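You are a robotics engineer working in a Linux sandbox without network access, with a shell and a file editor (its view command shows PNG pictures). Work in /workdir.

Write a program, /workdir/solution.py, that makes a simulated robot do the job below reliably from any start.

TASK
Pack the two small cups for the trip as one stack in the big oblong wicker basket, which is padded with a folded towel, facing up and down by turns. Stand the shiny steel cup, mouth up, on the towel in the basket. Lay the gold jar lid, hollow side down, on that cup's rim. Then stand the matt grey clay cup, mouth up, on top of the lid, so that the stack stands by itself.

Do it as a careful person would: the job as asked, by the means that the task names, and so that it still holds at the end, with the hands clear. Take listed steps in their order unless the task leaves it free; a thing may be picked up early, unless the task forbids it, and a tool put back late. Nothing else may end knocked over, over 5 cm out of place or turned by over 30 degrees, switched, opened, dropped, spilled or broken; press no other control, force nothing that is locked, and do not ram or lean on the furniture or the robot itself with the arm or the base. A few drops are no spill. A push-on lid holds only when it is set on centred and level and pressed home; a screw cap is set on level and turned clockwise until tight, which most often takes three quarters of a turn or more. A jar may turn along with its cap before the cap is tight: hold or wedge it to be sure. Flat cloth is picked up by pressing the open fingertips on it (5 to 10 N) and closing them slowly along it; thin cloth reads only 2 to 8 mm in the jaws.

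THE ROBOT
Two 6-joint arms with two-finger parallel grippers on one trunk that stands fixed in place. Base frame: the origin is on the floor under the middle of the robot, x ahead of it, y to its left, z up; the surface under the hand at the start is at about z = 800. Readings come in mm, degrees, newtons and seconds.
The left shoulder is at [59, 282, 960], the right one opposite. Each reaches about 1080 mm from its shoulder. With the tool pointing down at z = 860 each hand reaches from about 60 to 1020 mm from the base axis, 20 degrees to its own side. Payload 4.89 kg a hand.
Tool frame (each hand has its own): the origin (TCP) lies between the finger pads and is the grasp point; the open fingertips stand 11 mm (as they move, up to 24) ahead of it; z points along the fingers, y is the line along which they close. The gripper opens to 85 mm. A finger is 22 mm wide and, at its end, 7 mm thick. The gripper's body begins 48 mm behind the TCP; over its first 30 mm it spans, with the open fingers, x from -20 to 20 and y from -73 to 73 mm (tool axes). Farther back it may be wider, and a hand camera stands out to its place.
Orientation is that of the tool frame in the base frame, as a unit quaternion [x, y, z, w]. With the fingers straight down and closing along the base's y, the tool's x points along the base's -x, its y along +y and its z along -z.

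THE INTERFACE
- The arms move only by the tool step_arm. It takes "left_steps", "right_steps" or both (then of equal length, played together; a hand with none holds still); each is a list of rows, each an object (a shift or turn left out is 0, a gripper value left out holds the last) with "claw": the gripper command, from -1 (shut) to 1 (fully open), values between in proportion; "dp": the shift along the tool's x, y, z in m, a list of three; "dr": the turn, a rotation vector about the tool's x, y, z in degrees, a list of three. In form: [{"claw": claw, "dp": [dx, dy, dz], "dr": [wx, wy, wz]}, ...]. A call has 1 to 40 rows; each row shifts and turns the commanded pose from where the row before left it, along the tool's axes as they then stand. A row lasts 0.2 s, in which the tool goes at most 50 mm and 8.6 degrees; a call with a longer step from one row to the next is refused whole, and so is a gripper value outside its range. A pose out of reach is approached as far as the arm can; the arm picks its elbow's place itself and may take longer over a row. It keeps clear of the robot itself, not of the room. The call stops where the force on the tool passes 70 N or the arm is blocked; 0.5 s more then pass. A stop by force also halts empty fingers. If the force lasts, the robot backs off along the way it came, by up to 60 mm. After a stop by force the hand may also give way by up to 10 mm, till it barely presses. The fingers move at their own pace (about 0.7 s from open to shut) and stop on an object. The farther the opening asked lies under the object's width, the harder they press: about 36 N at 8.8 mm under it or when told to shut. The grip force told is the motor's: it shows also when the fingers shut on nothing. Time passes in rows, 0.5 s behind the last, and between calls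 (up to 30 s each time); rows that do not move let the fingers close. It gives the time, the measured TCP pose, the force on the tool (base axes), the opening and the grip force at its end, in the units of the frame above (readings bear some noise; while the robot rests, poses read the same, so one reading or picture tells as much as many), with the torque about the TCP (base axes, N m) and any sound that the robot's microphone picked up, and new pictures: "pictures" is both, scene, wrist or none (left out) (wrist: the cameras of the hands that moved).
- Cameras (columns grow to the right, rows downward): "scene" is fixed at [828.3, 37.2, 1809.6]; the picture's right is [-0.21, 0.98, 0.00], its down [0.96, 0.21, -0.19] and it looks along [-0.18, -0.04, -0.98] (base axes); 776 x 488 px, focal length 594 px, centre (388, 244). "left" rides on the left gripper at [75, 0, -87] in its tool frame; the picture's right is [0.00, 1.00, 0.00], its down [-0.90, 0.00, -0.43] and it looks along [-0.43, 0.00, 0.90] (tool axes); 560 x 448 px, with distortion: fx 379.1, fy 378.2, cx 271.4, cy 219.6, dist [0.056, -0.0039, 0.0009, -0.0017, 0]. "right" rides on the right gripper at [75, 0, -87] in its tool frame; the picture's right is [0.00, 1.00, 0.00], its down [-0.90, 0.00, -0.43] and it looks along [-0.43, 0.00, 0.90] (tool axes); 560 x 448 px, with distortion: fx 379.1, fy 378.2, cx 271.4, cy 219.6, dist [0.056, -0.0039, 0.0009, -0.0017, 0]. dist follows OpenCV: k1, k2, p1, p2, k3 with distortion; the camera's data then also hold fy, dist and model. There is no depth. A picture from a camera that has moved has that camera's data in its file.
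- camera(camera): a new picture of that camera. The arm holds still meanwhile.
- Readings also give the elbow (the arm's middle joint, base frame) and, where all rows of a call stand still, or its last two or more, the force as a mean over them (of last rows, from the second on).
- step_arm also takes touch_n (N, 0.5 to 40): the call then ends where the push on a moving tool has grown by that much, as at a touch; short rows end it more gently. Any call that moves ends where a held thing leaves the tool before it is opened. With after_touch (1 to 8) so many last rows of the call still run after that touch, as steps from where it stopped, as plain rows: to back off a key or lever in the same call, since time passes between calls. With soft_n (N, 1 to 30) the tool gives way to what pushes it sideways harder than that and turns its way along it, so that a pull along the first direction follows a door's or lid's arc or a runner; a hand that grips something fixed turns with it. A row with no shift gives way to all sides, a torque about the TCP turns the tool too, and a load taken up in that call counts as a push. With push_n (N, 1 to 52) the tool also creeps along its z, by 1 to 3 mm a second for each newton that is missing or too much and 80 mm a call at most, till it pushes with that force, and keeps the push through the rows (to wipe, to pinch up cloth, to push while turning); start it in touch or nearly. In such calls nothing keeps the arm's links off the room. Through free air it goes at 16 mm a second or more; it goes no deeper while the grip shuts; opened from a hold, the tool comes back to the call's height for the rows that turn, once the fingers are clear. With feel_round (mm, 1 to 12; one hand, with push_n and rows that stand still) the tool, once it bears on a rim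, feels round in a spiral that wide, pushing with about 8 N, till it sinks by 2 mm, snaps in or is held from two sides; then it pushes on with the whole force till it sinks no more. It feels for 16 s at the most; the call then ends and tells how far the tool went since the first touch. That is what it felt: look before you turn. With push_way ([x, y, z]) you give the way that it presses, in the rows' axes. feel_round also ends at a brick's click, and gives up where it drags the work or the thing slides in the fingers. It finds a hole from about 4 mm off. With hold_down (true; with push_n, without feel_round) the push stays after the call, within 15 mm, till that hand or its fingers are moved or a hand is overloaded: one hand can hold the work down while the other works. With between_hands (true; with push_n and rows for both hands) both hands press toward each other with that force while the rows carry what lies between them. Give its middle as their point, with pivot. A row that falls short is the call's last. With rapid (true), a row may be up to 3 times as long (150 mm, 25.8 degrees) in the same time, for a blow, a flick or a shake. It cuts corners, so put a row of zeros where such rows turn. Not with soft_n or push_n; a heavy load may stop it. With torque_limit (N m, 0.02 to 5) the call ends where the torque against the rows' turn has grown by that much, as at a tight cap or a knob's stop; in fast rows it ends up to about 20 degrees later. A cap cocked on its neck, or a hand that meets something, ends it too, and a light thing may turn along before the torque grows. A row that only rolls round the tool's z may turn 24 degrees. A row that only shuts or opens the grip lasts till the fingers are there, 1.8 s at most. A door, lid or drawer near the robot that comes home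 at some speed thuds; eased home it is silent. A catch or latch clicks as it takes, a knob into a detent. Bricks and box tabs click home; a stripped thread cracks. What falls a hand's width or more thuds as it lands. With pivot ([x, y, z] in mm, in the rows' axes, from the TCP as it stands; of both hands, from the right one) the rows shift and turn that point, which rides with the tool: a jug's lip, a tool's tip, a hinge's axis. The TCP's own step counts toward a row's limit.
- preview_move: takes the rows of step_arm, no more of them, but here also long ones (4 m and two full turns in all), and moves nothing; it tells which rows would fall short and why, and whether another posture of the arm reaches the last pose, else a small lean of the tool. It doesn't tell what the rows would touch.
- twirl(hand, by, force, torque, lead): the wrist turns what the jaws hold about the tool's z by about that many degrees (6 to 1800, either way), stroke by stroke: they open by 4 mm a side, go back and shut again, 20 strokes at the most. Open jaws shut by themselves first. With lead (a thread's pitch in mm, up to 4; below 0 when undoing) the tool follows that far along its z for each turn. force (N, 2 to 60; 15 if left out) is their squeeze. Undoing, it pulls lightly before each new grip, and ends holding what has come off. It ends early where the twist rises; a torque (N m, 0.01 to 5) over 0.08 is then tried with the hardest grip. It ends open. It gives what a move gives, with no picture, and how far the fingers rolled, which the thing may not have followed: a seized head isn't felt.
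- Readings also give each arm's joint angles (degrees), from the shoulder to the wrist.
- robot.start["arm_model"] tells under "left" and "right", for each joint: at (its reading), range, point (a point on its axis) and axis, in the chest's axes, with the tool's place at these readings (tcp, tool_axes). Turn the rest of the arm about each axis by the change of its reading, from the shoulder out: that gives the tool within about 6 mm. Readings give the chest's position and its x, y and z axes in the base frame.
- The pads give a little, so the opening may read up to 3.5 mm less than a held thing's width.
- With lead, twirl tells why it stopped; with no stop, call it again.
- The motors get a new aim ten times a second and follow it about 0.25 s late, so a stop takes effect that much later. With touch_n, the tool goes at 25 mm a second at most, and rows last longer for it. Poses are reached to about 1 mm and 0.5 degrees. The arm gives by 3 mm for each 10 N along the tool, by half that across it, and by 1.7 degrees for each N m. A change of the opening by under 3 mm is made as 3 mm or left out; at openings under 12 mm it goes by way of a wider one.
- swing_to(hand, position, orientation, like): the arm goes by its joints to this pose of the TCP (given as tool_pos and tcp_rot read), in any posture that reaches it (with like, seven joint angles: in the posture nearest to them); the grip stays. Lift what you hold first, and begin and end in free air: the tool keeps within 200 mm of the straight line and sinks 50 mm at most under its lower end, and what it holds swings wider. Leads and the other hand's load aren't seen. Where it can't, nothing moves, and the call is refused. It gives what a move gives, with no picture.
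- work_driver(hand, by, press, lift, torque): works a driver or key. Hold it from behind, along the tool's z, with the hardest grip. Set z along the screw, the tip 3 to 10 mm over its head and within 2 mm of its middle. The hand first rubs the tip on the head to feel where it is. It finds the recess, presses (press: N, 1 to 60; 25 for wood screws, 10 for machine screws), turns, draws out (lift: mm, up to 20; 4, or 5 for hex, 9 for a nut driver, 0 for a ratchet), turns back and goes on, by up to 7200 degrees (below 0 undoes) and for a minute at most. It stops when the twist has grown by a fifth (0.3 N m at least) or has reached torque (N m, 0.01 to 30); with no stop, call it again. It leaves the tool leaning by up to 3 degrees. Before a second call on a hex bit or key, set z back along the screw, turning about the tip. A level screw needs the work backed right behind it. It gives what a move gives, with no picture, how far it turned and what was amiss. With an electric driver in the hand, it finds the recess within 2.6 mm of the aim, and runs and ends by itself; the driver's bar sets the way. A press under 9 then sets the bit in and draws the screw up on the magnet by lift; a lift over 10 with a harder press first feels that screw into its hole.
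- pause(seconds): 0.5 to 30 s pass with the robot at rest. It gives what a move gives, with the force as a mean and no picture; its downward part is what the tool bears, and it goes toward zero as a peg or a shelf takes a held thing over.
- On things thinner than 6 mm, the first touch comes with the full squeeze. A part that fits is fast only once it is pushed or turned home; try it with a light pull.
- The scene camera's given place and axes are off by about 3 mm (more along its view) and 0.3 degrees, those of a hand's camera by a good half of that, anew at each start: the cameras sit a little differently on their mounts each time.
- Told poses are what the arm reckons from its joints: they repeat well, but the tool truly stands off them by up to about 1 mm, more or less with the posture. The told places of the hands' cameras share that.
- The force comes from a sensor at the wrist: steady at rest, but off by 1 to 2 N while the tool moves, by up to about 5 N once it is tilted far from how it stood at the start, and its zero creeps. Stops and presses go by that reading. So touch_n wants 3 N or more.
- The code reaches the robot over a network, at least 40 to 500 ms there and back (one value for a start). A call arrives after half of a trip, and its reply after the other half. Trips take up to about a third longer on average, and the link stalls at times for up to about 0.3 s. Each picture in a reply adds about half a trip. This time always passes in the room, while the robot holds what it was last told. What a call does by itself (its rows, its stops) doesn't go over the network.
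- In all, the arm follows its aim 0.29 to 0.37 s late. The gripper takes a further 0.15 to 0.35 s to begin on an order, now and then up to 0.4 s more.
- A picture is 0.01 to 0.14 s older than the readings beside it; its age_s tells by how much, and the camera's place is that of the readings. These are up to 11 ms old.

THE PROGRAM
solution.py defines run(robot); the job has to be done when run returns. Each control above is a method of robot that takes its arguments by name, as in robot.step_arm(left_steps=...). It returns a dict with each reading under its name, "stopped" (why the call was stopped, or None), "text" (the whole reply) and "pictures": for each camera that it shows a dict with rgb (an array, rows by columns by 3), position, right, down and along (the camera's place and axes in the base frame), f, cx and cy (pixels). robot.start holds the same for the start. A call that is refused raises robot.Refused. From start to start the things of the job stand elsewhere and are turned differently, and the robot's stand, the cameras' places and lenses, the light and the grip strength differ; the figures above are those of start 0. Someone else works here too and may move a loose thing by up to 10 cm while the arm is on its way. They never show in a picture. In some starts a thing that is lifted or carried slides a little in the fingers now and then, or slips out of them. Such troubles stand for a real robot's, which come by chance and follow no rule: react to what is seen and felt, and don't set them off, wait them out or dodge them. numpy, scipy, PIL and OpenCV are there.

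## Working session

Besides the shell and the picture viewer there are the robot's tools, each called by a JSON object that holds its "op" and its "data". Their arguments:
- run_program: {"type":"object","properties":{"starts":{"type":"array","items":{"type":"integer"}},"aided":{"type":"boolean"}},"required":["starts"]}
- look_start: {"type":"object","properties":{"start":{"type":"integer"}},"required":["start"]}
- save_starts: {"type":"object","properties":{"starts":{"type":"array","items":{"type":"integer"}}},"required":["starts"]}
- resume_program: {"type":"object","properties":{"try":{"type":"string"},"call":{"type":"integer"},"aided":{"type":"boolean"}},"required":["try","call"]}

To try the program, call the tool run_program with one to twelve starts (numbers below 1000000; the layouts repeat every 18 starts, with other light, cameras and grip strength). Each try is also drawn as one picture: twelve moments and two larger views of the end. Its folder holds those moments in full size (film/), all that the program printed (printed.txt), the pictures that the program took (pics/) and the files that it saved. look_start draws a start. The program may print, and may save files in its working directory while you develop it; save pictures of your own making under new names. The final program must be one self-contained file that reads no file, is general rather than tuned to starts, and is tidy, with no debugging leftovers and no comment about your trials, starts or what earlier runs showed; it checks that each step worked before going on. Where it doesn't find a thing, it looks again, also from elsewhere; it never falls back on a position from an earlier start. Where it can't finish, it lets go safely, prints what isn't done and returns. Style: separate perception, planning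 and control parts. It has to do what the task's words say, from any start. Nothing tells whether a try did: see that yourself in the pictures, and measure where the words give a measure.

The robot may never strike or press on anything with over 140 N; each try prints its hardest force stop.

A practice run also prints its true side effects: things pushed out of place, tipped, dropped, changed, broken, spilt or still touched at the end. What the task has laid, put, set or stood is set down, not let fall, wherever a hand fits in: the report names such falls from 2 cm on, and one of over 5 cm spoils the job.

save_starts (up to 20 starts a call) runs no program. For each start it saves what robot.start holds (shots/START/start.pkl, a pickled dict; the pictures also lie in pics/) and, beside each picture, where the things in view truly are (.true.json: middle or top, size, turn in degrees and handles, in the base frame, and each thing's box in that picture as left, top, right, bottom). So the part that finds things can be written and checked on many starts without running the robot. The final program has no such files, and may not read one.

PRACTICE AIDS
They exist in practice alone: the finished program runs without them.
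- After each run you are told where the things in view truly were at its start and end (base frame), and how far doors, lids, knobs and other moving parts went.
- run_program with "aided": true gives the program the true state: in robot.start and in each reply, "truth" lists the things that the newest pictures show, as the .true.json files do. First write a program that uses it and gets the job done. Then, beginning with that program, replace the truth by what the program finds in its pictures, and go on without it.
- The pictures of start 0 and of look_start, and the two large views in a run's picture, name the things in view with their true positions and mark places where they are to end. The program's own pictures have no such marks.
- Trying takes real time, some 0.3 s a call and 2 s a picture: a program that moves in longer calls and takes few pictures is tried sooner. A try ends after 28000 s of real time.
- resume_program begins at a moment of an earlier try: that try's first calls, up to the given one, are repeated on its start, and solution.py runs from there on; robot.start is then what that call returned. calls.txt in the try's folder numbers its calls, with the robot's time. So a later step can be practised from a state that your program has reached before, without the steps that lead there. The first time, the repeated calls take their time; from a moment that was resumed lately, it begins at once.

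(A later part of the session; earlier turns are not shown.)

View /workdir/tmp/v.png

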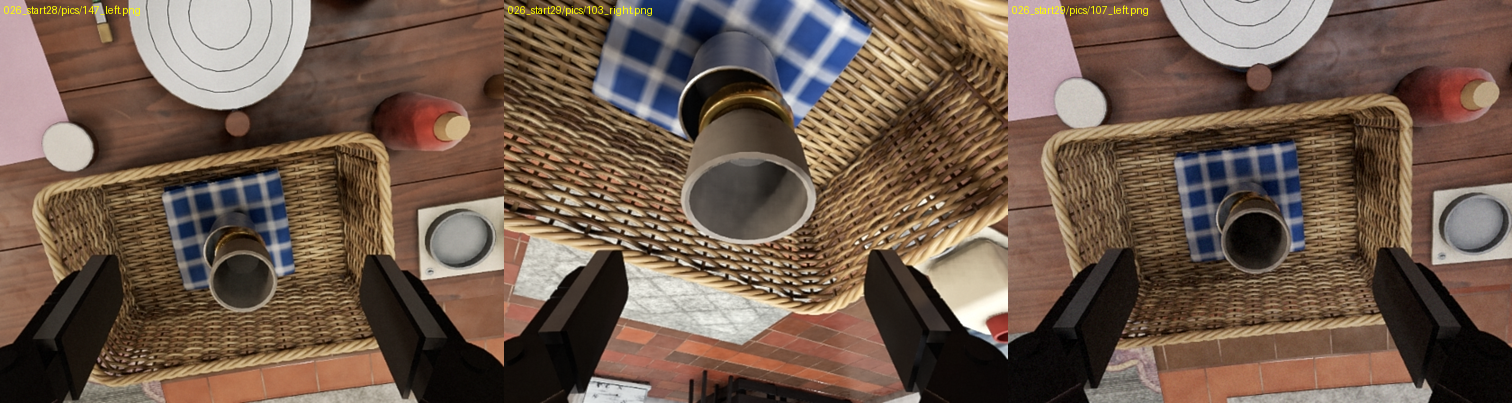

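{"op": "run_program", "data": {"starts": [30,31,32,33,34,35]}}

```text
start 30: the program ran to its end; ended at 258 s after 136 calls; force stops 0; side effects: none; picture: runs/027_start30/film.png
truly, at the start (base frame, mm): dosing cup middle [950.0, -150.0, 830.0], turned 0.0 degrees; folded tea towel middle [900.0, 130.0, 816.0], turned 0.0 degrees; lid middle [850.0, -130.0, 807.0], turned 0.0 degrees; unfired clay cup middle [950.0, -250.0, 828.0], turned 0.0 degrees; banding wheel head middle [657.0, 170.0, 885.0], turned to -0.0 degrees (shut 0.0, open 360.0); stapler arm middle [570.0, -419.0, 841.0], turned to -0.0 degrees (shut 0.0, open 9.0); stapler middle [570.0, -420.0, 816.0], turned 90.0 degrees; card reader middle [720.0, -283.0, 827.0], turned 90.0 degrees; banding wheel middle [650.0, 170.0, 830.0], turned 90.0 degrees; plain terracotta pot middle [600.0, 330.0, 846.0], turned 0.0 degrees; tape dispenser middle [670.0, -420.0, 836.0], turned 95.0 degrees; slip brush middle [553.0, 30.0, 804.0], turned 0.0 degrees; card reader five key middle [761.0, -283.0, 831.0], slid to -0.0 (shut 0.0, open 2.0); sheet of wrapping paper middle [640.0, -150.0, 800.0], its own corners [[763.0, -246.0, 800.0], [756.0, -46.0, 800.0], [517.0, -54.0, 801.0], [524.0, -254.0, 800.0]], 100% lying open; card reader cancel key middle [793.0, -299.0, 825.0], slid to -0.0 (shut 0.0, open 2.0); card reader enter key middle [793.0, -266.0, 825.0], slid to -0.0 (shut 0.0, open 2.0)
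truly, at the end (base frame, mm): dosing cup middle [896.0, 137.0, 855.0], turned -4.0 degrees; folded tea towel middle [900.0, 130.0, 816.0], turned 0.0 degrees; lid middle [896.0, 146.0, 892.0], turned -22.0 degrees; unfired clay cup middle [897.0, 147.0, 926.0], turned 25.0 degrees; spare jar lid middle [570.0, 470.0, 872.0], turned -90.0 degrees; stapler arm middle [570.0, -419.0, 841.0], turned to -0.0 degrees (shut 0.0, open 9.0); plain terracotta pot middle [600.0, 330.0, 846.0], turned 0.0 degrees; spare jar middle [570.0, 470.0, 837.0], turned -90.0 degrees; seed bead jar lid middle [590.0, 570.0, 872.0], turned -90.0 degrees; stapler middle [570.0, -420.0, 816.0], turned 90.0 degrees; seed bead jar middle [590.0, 570.0, 837.0], turned -90.0 degrees; tape dispenser middle [670.0, -420.0, 836.0], turned 95.0 degrees; banding wheel head middle [657.0, 170.0, 885.0], turned to -0.0 degrees (shut 0.0, open 360.0); card reader middle [720.0, -283.0, 827.0], turned 90.0 degrees; cone of red wool middle [790.0, 370.0, 865.0], turned 0.0 degrees; yarn core middle [770.0, 490.0, 842.0], turned 0.0 degrees
truly, parts that move: banding wheel head turns from 0 (shut) to 360 (open) degrees: -0 at the start, -0 to -0 on the way, -0 at the end; stapler arm turns from 0 (shut) to 9 (open) degrees: -0 at the start, -0 to -0 on the way, -0 at the end; card reader five key slides from 0 (shut) to 2 (open) mm: -0 at the start, -0 to -0 on the way, -0 at the end; card reader cancel key slides from 0 (shut) to 2 (open) mm: -0 at the start, -0 to -0 on the way, -0 at the end; card reader enter key slides from 0 (shut) to 2 (open) mm: -0 at the start, -0 to -0 on the way, -0 at the end; calculator clear key slides from 0 (shut) to 3 (open) mm: -0 at the start, -0 to -0 on the way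, -0 at the end; calculator 9 key slides from 0 (shut) to 3 (open) mm: -0 at the start, -0 to -0 on the way, -0 at the end; calculator 8 key slides from 0 (shut) to 3 (open) mm: -0 at the start, -0 to -0 on the way, -0 at the end
The stack stands in the basket.

start 31: the program ran to its end; ended at 199 s after 99 calls; force stops 0; side effects: none; picture: runs/027_start31/film.png
truly, at the start (base frame, mm): dosing cup middle [900.0, -150.0, 830.0], turned 0.0 degrees; folded tea towel middle [850.0, 130.0, 816.0], turned 0.0 degrees; lid middle [800.0, -130.0, 807.0], turned 0.0 degrees; unfired clay cup middle [900.0, -250.0, 828.0], turned 0.0 degrees; banding wheel head middle [607.0, 170.0, 885.0], turned to -0.0 degrees (shut 0.0, open 360.0); stapler arm middle [520.0, -419.0, 841.0], turned to -0.0 degrees (shut 0.0, open 9.0); card reader middle [670.0, -283.0, 827.0], turned 90.0 degrees; tape dispenser middle [620.0, -420.0, 836.0], turned 95.0 degrees; card reader five key middle [711.0, -283.0, 831.0], slid to -0.0 (shut 0.0, open 2.0); banding wheel middle [600.0, 170.0, 830.0], turned 90.0 degrees; stapler middle [520.0, -420.0, 816.0], turned 90.0 degrees; card reader cancel key middle [743.0, -299.0, 825.0], slid to -0.0 (shut 0.0, open 2.0); plain terracotta pot middle [550.0, 330.0, 846.0], turned 0.0 degrees; card reader enter key middle [743.0, -266.0, 825.0], slid to -0.0 (shut 0.0, open 2.0); slip brush middle [503.0, 30.0, 804.0], turned 0.0 degrees; sheet of wrapping paper middle [590.0, -150.0, 800.0], its own corners [[713.0, -246.0, 800.0], [706.0, -46.0, 800.0], [467.0, -54.0, 801.0], [474.0, -254.0, 800.0]], 100% lying open
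truly, at the end (base frame, mm): dosing cup middle [848.0, 130.0, 855.0], turned 43.0 degrees; folded tea towel middle [850.0, 130.0, 816.0], turned 0.0 degrees; lid middle [847.0, 139.0, 892.0], turned -32.0 degrees; unfired clay cup middle [848.0, 141.0, 926.0], turned 26.0 degrees; stapler arm middle [520.0, -419.0, 841.0], turned to -0.0 degrees (shut 0.0, open 9.0); plain terracotta pot middle [550.0, 330.0, 846.0], turned 0.0 degrees; stapler middle [520.0, -420.0, 816.0], turned 90.0 degrees; tape dispenser middle [620.0, -420.0, 836.0], turned 95.0 degrees; banding wheel head middle [607.0, 170.0, 885.0], turned to -0.0 degrees (shut 0.0, open 360.0); card reader middle [670.0, -283.0, 827.0], turned 90.0 degrees; cone of red wool middle [740.0, 370.0, 865.0], turned 0.0 degrees; yarn core middle [720.0, 490.0, 842.0], turned 0.0 degrees; card reader five key middle [711.0, -283.0, 831.0], slid to -0.0 (shut 0.0, open 2.0); banding wheel middle [600.0, 170.0, 830.0], turned 90.0 degrees; card reader cancel key middle [743.0, -299.0, 825.0], slid to -0.0 (shut 0.0, open 2.0); card reader enter key middle [743.0, -266.0, 825.0], slid to -0.0 (shut 0.0, open 2.0)
truly, parts that move: banding wheel head turns from 0 (shut) to 360 (open) degrees: -0 at the start, -0 to -0 on the way, -0 at the end; stapler arm turns from 0 (shut) to 9 (open) degrees: -0 at the start, -0 to -0 on the way, -0 at the end; card reader five key slides from 0 (shut) to 2 (open) mm: -0 at the start, -0 to -0 on the way, -0 at the end; card reader cancel key slides from 0 (shut) to 2 (open) mm: -0 at the start, -0 to -0 on the way, -0 at the end; card reader enter key slides from 0 (shut) to 2 (open) mm: -0 at the start, -0 to -0 on the way, -0 at the end; calculator clear key slides from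 0 (shut) to 3 (open) mm: -0 at the start, -0 to -0 on the way, -0 at the end; calculator 9 key slides from 0 (shut) to 3 (open) mm: -0 at the start, -0 to -0 on the way, -0 at the end; calculator times key slides from 0 (shut) to 3 (open) mm: -0 at the start, -0 to -0 on the way, -0 at the end
Setback: the steel cup is no longer where it was seen
The stack stands in the basket.

start 32: the program ran to its end; ended at 223 s after 135 calls; force stops 0; side effects: none; picture: runs/027_start32/film.png
truly, at the start (base frame, mm): dosing cup middle [950.0, -150.0, 830.0], turned 0.0 degrees; folded tea towel middle [900.0, 130.0, 816.0], turned 0.0 degrees; lid middle [850.0, -130.0, 807.0], turned 0.0 degrees; unfired clay cup middle [950.0, -250.0, 828.0], turned 0.0 degrees; banding wheel head middle [657.0, 170.0, 885.0], turned to -0.0 degrees (shut 0.0, open 360.0); stapler arm middle [570.0, -419.0, 841.0], turned to -0.0 degrees (shut 0.0, open 9.0); stapler middle [570.0, -420.0, 816.0], turned 90.0 degrees; banding wheel middle [650.0, 170.0, 830.0], turned 90.0 degrees; card reader middle [720.0, -283.0, 827.0], turned 90.0 degrees; slip brush middle [553.0, 30.0, 804.0], turned 0.0 degrees; tape dispenser middle [670.0, -420.0, 836.0], turned 95.0 degrees; sheet of wrapping paper middle [640.0, -150.0, 800.0], its own corners [[763.0, -246.0, 800.0], [756.0, -46.0, 800.0], [517.0, -54.0, 801.0], [524.0, -254.0, 800.0]], 100% lying open; plain terracotta pot middle [600.0, 330.0, 846.0], turned 0.0 degrees; card reader five key middle [761.0, -283.0, 831.0], slid to -0.0 (shut 0.0, open 2.0); card reader cancel key middle [793.0, -299.0, 825.0], slid to -0.0 (shut 0.0, open 2.0); card reader enter key middle [793.0, -266.0, 825.0], slid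 to -0.0 (shut 0.0, open 2.0)
truly, at the end (base frame, mm): dosing cup middle [897.0, 138.0, 855.0], turned -3.0 degrees; folded tea towel middle [900.0, 130.0, 816.0], turned 0.0 degrees; lid middle [896.0, 147.0, 892.0], turned -22.0 degrees; unfired clay cup middle [896.0, 149.0, 926.0], turned 23.0 degrees; spare jar lid middle [570.0, 470.0, 872.0], turned -90.0 degrees; stapler arm middle [570.0, -419.0, 841.0], turned to -0.0 degrees (shut 0.0, open 9.0); spare jar middle [570.0, 470.0, 837.0], turned -90.0 degrees; plain terracotta pot middle [600.0, 330.0, 846.0], turned 0.0 degrees; seed bead jar lid middle [590.0, 570.0, 872.0], turned -90.0 degrees; stapler middle [570.0, -420.0, 816.0], turned 90.0 degrees; seed bead jar middle [590.0, 570.0, 837.0], turned -90.0 degrees; tape dispenser middle [670.0, -420.0, 836.0], turned 95.0 degrees; banding wheel head middle [657.0, 170.0, 885.0], turned to -0.0 degrees (shut 0.0, open 360.0); card reader middle [720.0, -283.0, 827.0], turned 90.0 degrees; cone of red wool middle [790.0, 370.0, 865.0], turned 0.0 degrees; yarn core middle [770.0, 490.0, 842.0], turned 0.0 degrees
truly, parts that move: banding wheel head turns from 0 (shut) to 360 (open) degrees: -0 at the start, -0 to -0 on the way, -0 at the end; stapler arm turns from 0 (shut) to 9 (open) degrees: -0 at the start, -0 to -0 on the way, -0 at the end; card reader five key slides from 0 (shut) to 2 (open) mm: -0 at the start, -0 to -0 on the way, -0 at the end; card reader cancel key slides from 0 (shut) to 2 (open) mm: -0 at the start, -0 to -0 on the way, -0 at the end; card reader enter key slides from 0 (shut) to 2 (open) mm: -0 at the start, -0 to -0 on the way, -0 at the end; calculator clear key slides from 0 (shut) to 3 (open) mm: -0 at the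 start, -0 to -0 on the way, -0 at the end; calculator 9 key slides from 0 (shut) to 3 (open) mm: -0 at the start, -0 to -0 on the way, -0 at the end; calculator 8 key slides from 0 (shut) to 3 (open) mm: -0 at the start, -0 to -0 on the way, -0 at the end
The stack stands in the basket.

start 33: the program ran to its end; ended at 151 s after 88 calls; force stops 0; side effects: none; picture: runs/027_start33/film.png
truly, at the start (base frame, mm): dosing cup middle [850.0, -50.0, 830.0], turned 0.0 degrees; folded tea towel middle [800.0, 230.0, 816.0], turned 0.0 degrees; lid middle [750.0, -30.0, 807.0], turned 0.0 degrees; unfired clay cup middle [850.0, -150.0, 828.0], turned 0.0 degrees; banding wheel head middle [557.0, 270.0, 885.0], turned to -0.0 degrees (shut 0.0, open 360.0); card reader middle [620.0, -183.0, 827.0], turned 90.0 degrees; stapler arm middle [470.0, -319.0, 841.0], turned to -0.0 degrees (shut 0.0, open 9.0); card reader five key middle [661.0, -183.0, 831.0], slid to -0.0 (shut 0.0, open 2.0); tape dispenser middle [570.0, -320.0, 836.0], turned 95.0 degrees; banding wheel middle [550.0, 270.0, 830.0], turned 90.0 degrees; stapler middle [470.0, -320.0, 816.0], turned 90.0 degrees; card reader cancel key middle [693.0, -199.0, 825.0], slid to -0.0 (shut 0.0, open 2.0); card reader enter key middle [693.0, -166.0, 825.0], slid to -0.0 (shut 0.0, open 2.0); sheet of wrapping paper middle [540.0, -50.0, 800.0], its own corners [[663.0, -146.0, 800.0], [656.0, 54.0, 800.0], [417.0, 46.0, 801.0], [424.0, -154.0, 800.0]], 100% lying open; slip brush middle [453.0, 130.0, 804.0], turned 0.0 degrees; plain terracotta pot middle [500.0, 430.0, 846.0], turned 0.0 degrees
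truly, at the end (base frame, mm): dosing cup middle [800.0, 236.0, 855.0], turned 24.0 degrees; folded tea towel middle [800.0, 230.0, 816.0], turned 0.0 degrees; lid middle [800.0, 245.0, 892.0], turned -57.0 degrees; unfired clay cup middle [800.0, 246.0, 926.0], turned 28.0 degrees; banding wheel head middle [557.0, 270.0, 885.0], turned to -0.0 degrees (shut 0.0, open 360.0); plain terracotta pot middle [500.0, 430.0, 846.0], turned 0.0 degrees; stapler arm middle [470.0, -319.0, 841.0], turned to -0.0 degrees (shut 0.0, open 9.0); spare jar lid middle [470.0, 570.0, 872.0], turned -90.0 degrees; tape dispenser middle [570.0, -320.0, 836.0], turned 95.0 degrees; stapler middle [470.0, -320.0, 816.0], turned 90.0 degrees; spare jar middle [470.0, 570.0, 837.0], turned -90.0 degrees; banding wheel middle [550.0, 270.0, 830.0], turned 90.0 degrees; cone of red wool middle [690.0, 470.0, 865.0], turned 0.0 degrees; seed bead jar lid middle [490.0, 670.0, 872.0], turned -90.0 degrees; yarn core middle [670.0, 590.0, 842.0], turned 0.0 degrees; card reader middle [620.0, -183.0, 827.0], turned 90.0 degrees
truly, parts that move: banding wheel head turns from 0 (shut) to 360 (open) degrees: -0 at the start, -0 to -0 on the way, -0 at the end; stapler arm turns from 0 (shut) to 9 (open) degrees: -0 at the start, -0 to -0 on the way, -0 at the end; card reader five key slides from 0 (shut) to 2 (open) mm: -0 at the start, -0 to -0 on the way, -0 at the end; card reader cancel key slides from 0 (shut) to 2 (open) mm: -0 at the start, -0 to -0 on the way, -0 at the end; card reader enter key slides from 0 (shut) to 2 (open) mm: -0 at the start, -0 to -0 on the way, -0 at the end; calculator 4 key slides from 0 (shut) to 3 (open) mm: -0 at the start, -0 to -0 on the way, -0 at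 the end; calculator 7 key slides from 0 (shut) to 3 (open) mm: -0 at the start, -0 to -0 on the way, -0 at the end; calculator 1 key slides from 0 (shut) to 3 (open) mm: -0 at the start, -0 to -0 on the way, -0 at the end
The stack stands in the basket.

start 34: the program ran to its end; ended at 324 s after 173 calls; force stops 0; side effects: none; picture: runs/027_start34/film.png
truly, at the start (base frame, mm): dosing cup middle [900.0, -100.0, 830.0], turned 0.0 degrees; folded tea towel middle [850.0, 180.0, 816.0], turned 0.0 degrees; lid middle [800.0, -80.0, 807.0], turned 0.0 degrees; unfired clay cup middle [900.0, -200.0, 828.0], turned 0.0 degrees; banding wheel head middle [607.0, 220.0, 885.0], turned to -0.0 degrees (shut 0.0, open 360.0); card reader five key middle [711.0, -233.0, 831.0], slid to -0.0 (shut 0.0, open 2.0); card reader middle [670.0, -233.0, 827.0], turned 90.0 degrees; card reader cancel key middle [743.0, -249.0, 825.0], slid to -0.0 (shut 0.0, open 2.0); card reader enter key middle [743.0, -216.0, 825.0], slid to -0.0 (shut 0.0, open 2.0); banding wheel middle [600.0, 220.0, 830.0], turned 90.0 degrees; slip brush middle [503.0, 80.0, 804.0], turned 0.0 degrees; tape dispenser middle [620.0, -370.0, 836.0], turned 95.0 degrees; calculator clear key middle [830.0, -273.0, 824.0], slid to -0.0 (shut 0.0, open 3.0); calculator 9 key middle [830.0, -304.0, 824.0], slid to -0.0 (shut 0.0, open 3.0); calculator 8 key middle [830.0, -335.0, 824.0], slid to -0.0 (shut 0.0, open 3.0); stapler arm middle [520.0, -369.0, 841.0], turned to -0.0 degrees (shut 0.0, open 9.0)
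truly, at the end (base frame, mm): dosing cup middle [848.0, 188.0, 855.0], turned -60.0 degrees; folded tea towel middle [850.0, 180.0, 816.0], turned 0.0 degrees; lid middle [848.0, 197.0, 892.0], turned -54.0 degrees; unfired clay cup middle [849.0, 199.0, 926.0], turned 16.0 degrees; stapler arm middle [520.0, -369.0, 841.0], turned to -0.0 degrees (shut 0.0, open 9.0); plain terracotta pot middle [550.0, 380.0, 846.0], turned 0.0 degrees; stapler middle [520.0, -370.0, 816.0], turned 90.0 degrees; banding wheel head middle [607.0, 220.0, 885.0], turned to -0.0 degrees (shut 0.0, open 360.0); tape dispenser middle [620.0, -370.0, 836.0], turned 95.0 degrees; cone of red wool middle [740.0, 420.0, 865.0], turned 0.0 degrees; banding wheel middle [600.0, 220.0, 830.0], turned 90.0 degrees; card reader middle [670.0, -233.0, 827.0], turned 90.0 degrees; yarn core middle [720.0, 540.0, 842.0], turned 0.0 degrees; card reader five key middle [711.0, -233.0, 831.0], slid to -0.0 (shut 0.0, open 2.0); card reader cancel key middle [743.0, -249.0, 825.0], slid to -0.0 (shut 0.0, open 2.0); card reader enter key middle [743.0, -216.0, 825.0], slid to -0.0 (shut 0.0, open 2.0)
truly, parts that move: banding wheel head turns from 0 (shut) to 360 (open) degrees: -0 at the start, -0 to -0 on the way, -0 at the end; card reader five key slides from 0 (shut) to 2 (open) mm: -0 at the start, -0 to -0 on the way, -0 at the end; card reader cancel key slides from 0 (shut) to 2 (open) mm: -0 at the start, -0 to -0 on the way, -0 at the end; card reader enter key slides from 0 (shut) to 2 (open) mm: -0 at the start, -0 to -0 on the way, -0 at the end; calculator clear key slides from 0 (shut) to 3 (open) mm: -0 at the start, -0 to -0 on the way, -0 at the end; calculator 9 key slides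 from 0 (shut) to 3 (open) mm: -0 at the start, -0 to -0 on the way, -0 at the end; calculator 8 key slides from 0 (shut) to 3 (open) mm: -0 at the start, -0 to -0 on the way, -0 at the end; stapler arm turns from 0 (shut) to 9 (open) degrees: -0 at the start, -0 to -0 on the way, -0 at the end
Setback: the steel cup slipped from the left hand
Setback: the clay cup is no longer where it was seen
The stack stands in the basket.

start 35: the program ran to its end; ended at 165 s after 99 calls; force stops 0; side effects: none; picture: runs/027_start35/film.png
truly, at the start (base frame, mm): dosing cup middle [850.0, -150.0, 830.0], turned 0.0 degrees; folded tea towel middle [800.0, 130.0, 816.0], turned 0.0 degrees; lid middle [750.0, -130.0, 807.0], turned 0.0 degrees; unfired clay cup middle [850.0, -250.0, 828.0], turned 0.0 degrees; banding wheel head middle [557.0, 170.0, 885.0], turned to -0.0 degrees (shut 0.0, open 360.0); banding wheel middle [550.0, 170.0, 830.0], turned 90.0 degrees; stapler arm middle [470.0, -419.0, 841.0], turned to -0.0 degrees (shut 0.0, open 9.0); tape dispenser middle [570.0, -420.0, 836.0], turned 95.0 degrees; plain terracotta pot middle [500.0, 330.0, 846.0], turned 0.0 degrees; card reader five key middle [661.0, -283.0, 831.0], slid to -0.0 (shut 0.0, open 2.0); card reader middle [620.0, -283.0, 827.0], turned 90.0 degrees; card reader cancel key middle [693.0, -299.0, 825.0], slid to -0.0 (shut 0.0, open 2.0); stapler middle [470.0, -420.0, 816.0], turned 90.0 degrees; card reader enter key middle [693.0, -266.0, 825.0], slid to -0.0 (shut 0.0, open 2.0); slip brush middle [453.0, 30.0, 804.0], turned 0.0 degrees; calculator 8 key middle [780.0, -385.0, 824.0], slid to -0.0 (shut 0.0, open 3.0)
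truly, at the end (base frame, mm): dosing cup middle [798.0, 128.0, 855.0], turned -9.0 degrees; folded tea towel middle [800.0, 130.0, 816.0], turned 0.0 degrees; lid middle [800.0, 137.0, 892.0], turned -61.0 degrees; unfired clay cup middle [800.0, 138.0, 926.0], turned 26.0 degrees; spare jar lid middle [470.0, 470.0, 872.0], turned -90.0 degrees; stapler arm middle [470.0, -419.0, 841.0], turned to -0.0 degrees (shut 0.0, open 9.0); plain terracotta pot middle [500.0, 330.0, 846.0], turned 0.0 degrees; spare jar middle [470.0, 470.0, 837.0], turned -90.0 degrees; stapler middle [470.0, -420.0, 816.0], turned 90.0 degrees; tape dispenser middle [570.0, -420.0, 836.0], turned 95.0 degrees; banding wheel head middle [557.0, 170.0, 885.0], turned to -0.0 degrees (shut 0.0, open 360.0); cone of red wool middle [690.0, 370.0, 865.0], turned 0.0 degrees; card reader middle [620.0, -283.0, 827.0], turned 90.0 degrees; yarn core middle [670.0, 490.0, 842.0], turned 0.0 degrees; card reader five key middle [661.0, -283.0, 831.0], slid to -0.0 (shut 0.0, open 2.0); yarn core middle [670.0, 550.0, 842.0], turned 0.0 degrees
truly, parts that move: banding wheel head turns from 0 (shut) to 360 (open) degrees: -0 at the start, -0 to -0 on the way, -0 at the end; stapler arm turns from 0 (shut) to 9 (open) degrees: -0 at the start, -0 to -0 on the way, -0 at the end; card reader five key slides from 0 (shut) to 2 (open) mm: -0 at the start, -0 to -0 on the way, -0 at the end; card reader cancel key slides from 0 (shut) to 2 (open) mm: -0 at the start, -0 to -0 on the way, -0 at the end; card reader enter key slides from 0 (shut) to 2 (open) mm: -0 at the start, -0 to -0 on the way, -0 at the end; calculator 8 key slides from 0 (shut) to 3 (open) mm: -0 at the start, -0 to -0 on the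 way, -0 at the end; calculator clear key slides from 0 (shut) to 3 (open) mm: -0 at the start, -0 to -0 on the way, -0 at the end; calculator times key slides from 0 (shut) to 3 (open) mm: -0 at the start, -0 to -0 on the way, -0 at the end
Setback: the clay cup is no longer where it was seen
The stack stands in the basket.
```

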